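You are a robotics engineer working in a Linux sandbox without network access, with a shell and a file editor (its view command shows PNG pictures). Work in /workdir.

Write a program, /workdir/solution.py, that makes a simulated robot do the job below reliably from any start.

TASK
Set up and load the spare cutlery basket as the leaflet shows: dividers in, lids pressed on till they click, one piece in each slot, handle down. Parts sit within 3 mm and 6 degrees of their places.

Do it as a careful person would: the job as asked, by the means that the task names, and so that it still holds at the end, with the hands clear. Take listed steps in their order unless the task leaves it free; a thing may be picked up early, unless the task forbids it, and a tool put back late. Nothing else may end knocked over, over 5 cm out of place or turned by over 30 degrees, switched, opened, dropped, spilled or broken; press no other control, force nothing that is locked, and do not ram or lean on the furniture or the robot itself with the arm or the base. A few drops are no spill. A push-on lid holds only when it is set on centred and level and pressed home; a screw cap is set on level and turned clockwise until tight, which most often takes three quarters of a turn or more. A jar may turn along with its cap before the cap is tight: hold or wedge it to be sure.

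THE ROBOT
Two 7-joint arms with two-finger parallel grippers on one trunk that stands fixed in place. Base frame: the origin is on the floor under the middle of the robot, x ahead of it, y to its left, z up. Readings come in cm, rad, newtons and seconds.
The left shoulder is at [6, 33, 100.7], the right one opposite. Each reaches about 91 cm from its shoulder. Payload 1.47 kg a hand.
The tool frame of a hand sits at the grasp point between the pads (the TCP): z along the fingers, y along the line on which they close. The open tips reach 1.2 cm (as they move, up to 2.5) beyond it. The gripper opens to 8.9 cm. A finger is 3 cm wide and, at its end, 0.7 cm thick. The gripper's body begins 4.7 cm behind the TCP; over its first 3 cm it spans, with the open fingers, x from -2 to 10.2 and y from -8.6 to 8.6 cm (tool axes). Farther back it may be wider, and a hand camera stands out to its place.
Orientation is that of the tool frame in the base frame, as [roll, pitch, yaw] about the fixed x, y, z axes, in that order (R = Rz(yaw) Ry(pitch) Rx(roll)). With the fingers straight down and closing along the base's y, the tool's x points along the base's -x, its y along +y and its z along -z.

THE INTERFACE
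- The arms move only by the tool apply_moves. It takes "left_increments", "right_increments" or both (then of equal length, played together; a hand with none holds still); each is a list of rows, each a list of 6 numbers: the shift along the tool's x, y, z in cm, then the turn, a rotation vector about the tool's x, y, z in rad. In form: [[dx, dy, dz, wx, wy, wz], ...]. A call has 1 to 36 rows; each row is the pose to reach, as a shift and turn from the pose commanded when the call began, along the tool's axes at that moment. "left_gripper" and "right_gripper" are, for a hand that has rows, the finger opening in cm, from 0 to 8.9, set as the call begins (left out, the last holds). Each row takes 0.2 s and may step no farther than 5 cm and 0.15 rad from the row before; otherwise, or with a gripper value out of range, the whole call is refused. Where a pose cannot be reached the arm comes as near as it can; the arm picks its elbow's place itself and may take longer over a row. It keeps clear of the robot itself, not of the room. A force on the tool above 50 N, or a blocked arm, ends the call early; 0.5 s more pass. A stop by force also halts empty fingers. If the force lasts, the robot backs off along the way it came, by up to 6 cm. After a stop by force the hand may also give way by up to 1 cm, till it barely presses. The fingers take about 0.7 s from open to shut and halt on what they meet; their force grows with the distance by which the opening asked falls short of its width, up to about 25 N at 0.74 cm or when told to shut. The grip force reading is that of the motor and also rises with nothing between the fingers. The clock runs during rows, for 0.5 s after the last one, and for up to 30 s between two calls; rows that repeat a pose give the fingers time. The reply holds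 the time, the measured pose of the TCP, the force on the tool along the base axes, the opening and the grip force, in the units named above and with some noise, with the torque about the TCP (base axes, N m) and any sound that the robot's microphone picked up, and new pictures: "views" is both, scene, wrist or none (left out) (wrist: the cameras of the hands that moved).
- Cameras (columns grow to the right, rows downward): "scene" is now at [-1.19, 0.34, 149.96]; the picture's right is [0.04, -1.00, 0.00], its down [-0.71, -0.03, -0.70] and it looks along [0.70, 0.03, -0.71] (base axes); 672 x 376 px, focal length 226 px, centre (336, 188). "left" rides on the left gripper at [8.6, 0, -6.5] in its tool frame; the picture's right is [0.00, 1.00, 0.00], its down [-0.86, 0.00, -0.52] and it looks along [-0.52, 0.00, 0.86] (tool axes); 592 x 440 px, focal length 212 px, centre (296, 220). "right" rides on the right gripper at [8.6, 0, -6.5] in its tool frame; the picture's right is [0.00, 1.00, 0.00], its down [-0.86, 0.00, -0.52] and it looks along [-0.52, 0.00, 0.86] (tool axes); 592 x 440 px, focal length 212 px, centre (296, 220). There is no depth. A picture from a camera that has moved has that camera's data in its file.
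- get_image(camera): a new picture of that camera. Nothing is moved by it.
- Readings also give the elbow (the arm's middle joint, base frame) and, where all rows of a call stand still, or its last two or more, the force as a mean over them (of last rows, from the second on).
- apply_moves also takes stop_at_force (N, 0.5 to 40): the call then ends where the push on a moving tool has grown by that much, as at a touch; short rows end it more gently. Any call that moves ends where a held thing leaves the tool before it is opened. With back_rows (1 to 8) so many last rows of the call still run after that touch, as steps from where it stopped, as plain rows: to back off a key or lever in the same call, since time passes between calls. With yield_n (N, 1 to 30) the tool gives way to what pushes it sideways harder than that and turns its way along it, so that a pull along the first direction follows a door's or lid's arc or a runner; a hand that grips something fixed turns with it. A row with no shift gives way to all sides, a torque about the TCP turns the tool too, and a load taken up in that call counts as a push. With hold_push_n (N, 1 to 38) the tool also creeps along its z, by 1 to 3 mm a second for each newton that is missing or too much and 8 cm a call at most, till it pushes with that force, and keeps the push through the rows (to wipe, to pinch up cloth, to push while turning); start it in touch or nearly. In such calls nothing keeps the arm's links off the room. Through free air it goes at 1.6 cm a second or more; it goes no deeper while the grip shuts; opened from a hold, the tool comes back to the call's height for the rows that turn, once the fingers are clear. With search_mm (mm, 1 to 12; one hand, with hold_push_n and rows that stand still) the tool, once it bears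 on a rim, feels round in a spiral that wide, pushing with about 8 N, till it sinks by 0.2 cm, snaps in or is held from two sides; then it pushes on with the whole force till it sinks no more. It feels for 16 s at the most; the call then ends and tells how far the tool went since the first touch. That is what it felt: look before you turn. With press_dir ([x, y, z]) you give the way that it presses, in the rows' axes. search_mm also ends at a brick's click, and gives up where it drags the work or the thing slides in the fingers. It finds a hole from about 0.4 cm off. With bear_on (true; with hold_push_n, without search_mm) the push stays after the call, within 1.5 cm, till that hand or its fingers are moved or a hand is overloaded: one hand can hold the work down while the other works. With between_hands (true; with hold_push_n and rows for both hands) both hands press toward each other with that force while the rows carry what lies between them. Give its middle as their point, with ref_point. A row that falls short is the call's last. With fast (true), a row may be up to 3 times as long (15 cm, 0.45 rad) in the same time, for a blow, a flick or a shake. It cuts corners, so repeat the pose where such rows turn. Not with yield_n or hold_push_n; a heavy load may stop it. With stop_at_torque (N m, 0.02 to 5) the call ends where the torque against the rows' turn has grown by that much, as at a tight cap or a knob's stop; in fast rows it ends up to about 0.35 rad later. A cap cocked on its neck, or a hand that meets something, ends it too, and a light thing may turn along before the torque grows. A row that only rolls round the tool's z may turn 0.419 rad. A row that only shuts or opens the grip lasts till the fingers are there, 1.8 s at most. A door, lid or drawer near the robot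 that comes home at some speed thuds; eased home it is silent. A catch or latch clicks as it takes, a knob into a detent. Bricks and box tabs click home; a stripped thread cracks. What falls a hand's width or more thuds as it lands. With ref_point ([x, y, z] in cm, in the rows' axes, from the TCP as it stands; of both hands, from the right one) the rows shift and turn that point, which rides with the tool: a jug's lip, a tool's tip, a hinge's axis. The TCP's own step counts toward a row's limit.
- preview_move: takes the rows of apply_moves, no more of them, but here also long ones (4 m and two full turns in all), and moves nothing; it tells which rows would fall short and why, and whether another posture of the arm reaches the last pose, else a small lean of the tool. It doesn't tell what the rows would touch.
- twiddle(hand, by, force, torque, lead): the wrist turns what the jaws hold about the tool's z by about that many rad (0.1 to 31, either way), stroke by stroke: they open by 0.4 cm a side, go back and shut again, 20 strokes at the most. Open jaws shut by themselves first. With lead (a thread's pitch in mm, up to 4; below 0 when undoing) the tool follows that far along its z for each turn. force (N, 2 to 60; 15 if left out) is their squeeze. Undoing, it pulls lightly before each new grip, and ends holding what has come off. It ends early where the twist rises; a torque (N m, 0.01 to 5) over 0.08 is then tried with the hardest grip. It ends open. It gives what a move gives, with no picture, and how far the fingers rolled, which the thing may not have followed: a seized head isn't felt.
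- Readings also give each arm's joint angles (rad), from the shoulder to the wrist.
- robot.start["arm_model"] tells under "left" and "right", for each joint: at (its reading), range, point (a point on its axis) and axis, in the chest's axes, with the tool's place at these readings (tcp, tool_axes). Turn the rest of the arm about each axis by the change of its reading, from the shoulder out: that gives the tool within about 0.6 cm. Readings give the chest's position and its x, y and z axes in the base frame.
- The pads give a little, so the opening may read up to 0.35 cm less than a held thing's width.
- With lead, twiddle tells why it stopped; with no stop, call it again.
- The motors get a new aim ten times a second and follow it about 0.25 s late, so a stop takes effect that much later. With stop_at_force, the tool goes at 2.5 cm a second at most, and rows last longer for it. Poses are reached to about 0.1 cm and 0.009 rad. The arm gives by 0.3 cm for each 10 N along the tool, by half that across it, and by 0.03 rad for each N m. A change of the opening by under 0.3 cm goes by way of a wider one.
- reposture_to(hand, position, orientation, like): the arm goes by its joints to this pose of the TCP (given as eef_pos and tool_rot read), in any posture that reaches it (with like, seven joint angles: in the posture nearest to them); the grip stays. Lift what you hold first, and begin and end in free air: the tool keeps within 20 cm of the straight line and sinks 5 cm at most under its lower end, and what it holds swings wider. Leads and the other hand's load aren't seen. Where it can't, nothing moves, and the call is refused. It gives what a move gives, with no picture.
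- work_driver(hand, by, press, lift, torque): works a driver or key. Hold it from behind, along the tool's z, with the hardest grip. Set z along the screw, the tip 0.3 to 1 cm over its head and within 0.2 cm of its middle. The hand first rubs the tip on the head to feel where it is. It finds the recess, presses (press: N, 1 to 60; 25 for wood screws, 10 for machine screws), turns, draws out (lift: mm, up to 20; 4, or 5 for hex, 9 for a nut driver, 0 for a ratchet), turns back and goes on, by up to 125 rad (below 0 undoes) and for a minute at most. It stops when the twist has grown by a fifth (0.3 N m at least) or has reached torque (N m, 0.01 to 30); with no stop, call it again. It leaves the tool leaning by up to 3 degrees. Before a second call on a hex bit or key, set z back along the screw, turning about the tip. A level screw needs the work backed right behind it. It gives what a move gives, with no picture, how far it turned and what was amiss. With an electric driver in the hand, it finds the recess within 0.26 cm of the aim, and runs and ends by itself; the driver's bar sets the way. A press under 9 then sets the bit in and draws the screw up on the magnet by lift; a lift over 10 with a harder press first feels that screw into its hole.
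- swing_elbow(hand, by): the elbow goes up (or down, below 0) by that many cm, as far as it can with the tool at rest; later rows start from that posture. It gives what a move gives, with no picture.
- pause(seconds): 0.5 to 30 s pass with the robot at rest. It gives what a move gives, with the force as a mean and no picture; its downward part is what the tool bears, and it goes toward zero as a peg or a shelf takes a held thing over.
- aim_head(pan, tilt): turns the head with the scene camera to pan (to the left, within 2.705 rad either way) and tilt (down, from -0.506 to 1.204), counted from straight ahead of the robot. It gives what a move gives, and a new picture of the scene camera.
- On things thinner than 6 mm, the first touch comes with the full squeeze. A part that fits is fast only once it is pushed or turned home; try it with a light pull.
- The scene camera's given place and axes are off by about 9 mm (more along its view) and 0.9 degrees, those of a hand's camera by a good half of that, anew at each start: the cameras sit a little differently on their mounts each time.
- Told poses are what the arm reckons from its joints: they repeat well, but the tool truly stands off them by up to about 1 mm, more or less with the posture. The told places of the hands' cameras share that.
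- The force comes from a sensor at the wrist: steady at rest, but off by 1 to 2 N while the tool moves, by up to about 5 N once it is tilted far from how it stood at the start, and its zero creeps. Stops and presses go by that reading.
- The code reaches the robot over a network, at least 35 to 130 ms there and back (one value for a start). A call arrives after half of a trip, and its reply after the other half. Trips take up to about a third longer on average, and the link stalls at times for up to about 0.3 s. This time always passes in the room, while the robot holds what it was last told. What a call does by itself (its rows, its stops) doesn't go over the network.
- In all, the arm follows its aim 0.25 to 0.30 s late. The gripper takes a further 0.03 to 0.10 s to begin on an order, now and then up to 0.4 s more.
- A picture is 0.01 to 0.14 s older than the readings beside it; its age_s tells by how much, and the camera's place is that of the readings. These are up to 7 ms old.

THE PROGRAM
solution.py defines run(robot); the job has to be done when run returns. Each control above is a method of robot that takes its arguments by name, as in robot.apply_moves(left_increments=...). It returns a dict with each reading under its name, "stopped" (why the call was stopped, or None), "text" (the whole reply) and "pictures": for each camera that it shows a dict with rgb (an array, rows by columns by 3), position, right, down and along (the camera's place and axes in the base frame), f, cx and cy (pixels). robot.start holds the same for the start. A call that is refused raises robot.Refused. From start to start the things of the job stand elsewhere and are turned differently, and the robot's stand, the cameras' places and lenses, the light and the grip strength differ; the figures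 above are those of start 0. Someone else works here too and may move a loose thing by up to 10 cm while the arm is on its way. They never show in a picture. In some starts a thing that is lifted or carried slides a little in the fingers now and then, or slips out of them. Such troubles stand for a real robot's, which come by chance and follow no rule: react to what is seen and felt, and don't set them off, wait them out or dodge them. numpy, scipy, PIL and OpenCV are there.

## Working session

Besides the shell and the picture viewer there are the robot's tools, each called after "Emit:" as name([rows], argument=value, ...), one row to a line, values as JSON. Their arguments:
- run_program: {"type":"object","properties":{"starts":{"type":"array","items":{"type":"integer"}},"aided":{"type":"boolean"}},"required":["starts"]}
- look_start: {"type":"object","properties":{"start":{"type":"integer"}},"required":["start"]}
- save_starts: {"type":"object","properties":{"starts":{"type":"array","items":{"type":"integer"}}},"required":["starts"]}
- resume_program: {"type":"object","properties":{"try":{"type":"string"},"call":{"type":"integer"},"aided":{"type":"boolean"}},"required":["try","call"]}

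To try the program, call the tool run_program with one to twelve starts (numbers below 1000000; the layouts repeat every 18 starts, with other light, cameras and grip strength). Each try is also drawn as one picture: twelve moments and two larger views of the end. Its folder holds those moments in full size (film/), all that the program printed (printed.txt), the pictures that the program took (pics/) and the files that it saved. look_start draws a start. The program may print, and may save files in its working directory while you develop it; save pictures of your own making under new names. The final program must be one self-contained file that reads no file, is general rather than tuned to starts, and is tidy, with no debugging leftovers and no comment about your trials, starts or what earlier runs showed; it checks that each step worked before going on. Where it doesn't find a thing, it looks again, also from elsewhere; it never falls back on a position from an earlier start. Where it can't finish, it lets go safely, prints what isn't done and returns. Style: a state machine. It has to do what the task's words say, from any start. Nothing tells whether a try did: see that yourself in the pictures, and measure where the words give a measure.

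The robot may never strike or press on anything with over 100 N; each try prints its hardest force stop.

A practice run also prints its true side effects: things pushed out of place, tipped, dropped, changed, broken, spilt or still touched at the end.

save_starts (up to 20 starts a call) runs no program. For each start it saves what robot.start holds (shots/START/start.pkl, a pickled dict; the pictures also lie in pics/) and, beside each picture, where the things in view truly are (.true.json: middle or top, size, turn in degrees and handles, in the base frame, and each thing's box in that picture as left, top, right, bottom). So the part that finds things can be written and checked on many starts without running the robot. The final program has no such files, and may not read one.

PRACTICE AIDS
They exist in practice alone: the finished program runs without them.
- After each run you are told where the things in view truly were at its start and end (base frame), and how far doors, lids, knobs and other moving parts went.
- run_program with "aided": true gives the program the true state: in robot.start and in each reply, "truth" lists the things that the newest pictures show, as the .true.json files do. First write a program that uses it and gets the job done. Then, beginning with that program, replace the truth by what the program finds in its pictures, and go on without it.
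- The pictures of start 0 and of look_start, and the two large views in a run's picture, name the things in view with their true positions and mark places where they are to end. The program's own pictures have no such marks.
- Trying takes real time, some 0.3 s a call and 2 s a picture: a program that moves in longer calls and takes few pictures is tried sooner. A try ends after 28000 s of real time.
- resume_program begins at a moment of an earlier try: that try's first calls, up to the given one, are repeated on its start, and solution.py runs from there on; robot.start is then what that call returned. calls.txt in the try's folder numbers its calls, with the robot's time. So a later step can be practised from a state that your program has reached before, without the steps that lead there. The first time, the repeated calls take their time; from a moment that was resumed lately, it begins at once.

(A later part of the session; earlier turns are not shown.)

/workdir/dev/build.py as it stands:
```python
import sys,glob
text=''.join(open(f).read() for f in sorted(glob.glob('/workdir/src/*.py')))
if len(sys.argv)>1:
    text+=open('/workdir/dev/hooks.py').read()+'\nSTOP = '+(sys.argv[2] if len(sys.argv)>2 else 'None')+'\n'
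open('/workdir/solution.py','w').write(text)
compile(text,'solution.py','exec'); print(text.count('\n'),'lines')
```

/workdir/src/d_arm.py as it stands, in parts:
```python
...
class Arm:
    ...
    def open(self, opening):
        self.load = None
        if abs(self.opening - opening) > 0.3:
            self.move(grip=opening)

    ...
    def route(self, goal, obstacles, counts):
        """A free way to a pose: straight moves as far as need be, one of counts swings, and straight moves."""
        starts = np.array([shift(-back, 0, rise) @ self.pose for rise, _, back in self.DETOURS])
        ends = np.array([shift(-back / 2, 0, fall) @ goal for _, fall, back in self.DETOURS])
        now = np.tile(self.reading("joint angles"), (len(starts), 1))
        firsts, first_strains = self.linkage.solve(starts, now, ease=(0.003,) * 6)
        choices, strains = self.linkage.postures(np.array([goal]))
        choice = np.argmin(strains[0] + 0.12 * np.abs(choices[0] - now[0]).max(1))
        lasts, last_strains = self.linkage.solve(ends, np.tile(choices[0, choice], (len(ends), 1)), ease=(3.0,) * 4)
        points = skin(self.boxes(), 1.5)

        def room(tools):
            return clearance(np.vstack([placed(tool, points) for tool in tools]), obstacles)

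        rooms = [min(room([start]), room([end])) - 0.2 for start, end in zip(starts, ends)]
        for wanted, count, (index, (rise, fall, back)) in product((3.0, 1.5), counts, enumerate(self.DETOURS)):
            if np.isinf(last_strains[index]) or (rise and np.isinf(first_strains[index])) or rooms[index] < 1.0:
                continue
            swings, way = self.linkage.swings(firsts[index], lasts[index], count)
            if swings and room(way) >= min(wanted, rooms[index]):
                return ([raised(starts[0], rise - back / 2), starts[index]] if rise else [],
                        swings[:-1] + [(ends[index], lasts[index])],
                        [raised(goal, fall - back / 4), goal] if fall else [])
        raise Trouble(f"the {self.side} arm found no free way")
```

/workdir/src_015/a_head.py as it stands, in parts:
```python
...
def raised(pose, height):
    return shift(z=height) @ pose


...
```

```bash
sleep 45; cat /tmp/bash_jobs.1000/638b4c5ed796/stdout | tail -12; cd /workdir; python3 - <<'EOF'
s=open('src/d_arm.py').read()
old=s[s.index("        rooms = [min(room"):s.index("                return ([raised(starts[0]")]
new='''        for wanted, count, (index, (rise, fall, back)) in product((3.0, 1.5), counts, enumerate(self.DETOURS)):
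            if np.isinf(last_strains[index]) or (rise and np.isinf(first_strains[index])):
                continue
            needed = min(wanted, room([starts[index], ends[index]]) - 0.2)
            swings, way = self.linkage.swings(firsts[index], lasts[index], count) if needed > 1.0 else ([], [])
            if swings and room(way) >= needed:
'''
open('src/d_arm.py','w').write(s.replace(old,new))
EOF
python3 dev/build.py dev
```

```text
The basket is set up and loaded.
(48, 4.5, 105) t 1013 calls 448 cpu 101 worst 0.2 l0 l0 r0 l0 r0 l0 r0 l0 l0 l0 l0 l0 l0 l0 l0 r0 r0 r0 r0
The basket is set up and loaded.
(48, -10.5, 106) t 1019 calls 465 cpu 84 worst 0.5 r0 r0 r0 r0 r0 l0 r0 l0 l0 l0 r0 r0 r0 r0 r0 r0 r0R l0 r0 r0
The basket is set up and loaded.
(48, -15.5, 107) t 1115 calls 510 cpu 98 worst 1.1 r0 r0 r0 l0 l0 r0 r0 l0 r0 r0 l0 r0 r0 r0 r0 r0 r0R l0 r0R l0 r0R l0
The basket is set up and loaded.
(48, -0.5, 108) t 986 calls 439 cpu 103 worst 0.2 l0 r0 r0 r0 r0 l0 r0 l0 l0 l0 l0 l0 r0 r0 r0 r0 r0 r0 r0
The basket is set up and loaded.
(48, -5.5, 109) t 981 calls 441 cpu 99 worst 0.2 r0 r0 r0 r0 r0 l0 r0 l0 l0 l0 l0 r0 r0 r0 r0 r0 r0 r0 r0
The basket is set up and loaded.
(43, -5.5, 110) t 1031 calls 456 cpu 99 worst 0.7 r0 r0 r0 r0 r0 l0 r0 l0 l0 l0 r0 r0 r0 r0 r0 r0 r0 r0 r0
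1679 lines
```

```bash
sleep 30; tail -8 /tmp/bash_jobs.1000/638b4c5ed796/stdout
```

```text
The basket is set up and loaded.
(43, -0.5, 111) t 1014 calls 445 cpu 108 worst 0.5 l0 r0 r0 l0 r0 l0 r0 l0 l0 l0 l0 l0 r0 l0 r0 r0 r0 r0 r0
63 -5.5 [0. 0. 0. 0.]
63 4.5 [0. 0. 0. 0.]
48 4.5 [0.  0.  0.1 0. ]
48 -15.5 [0.  0.1 0.1 0.2]
43 -5.5 [0.  0.1 0.2 0.1]
43 -0.5 [0.  0.1 0.1 0.1]
```

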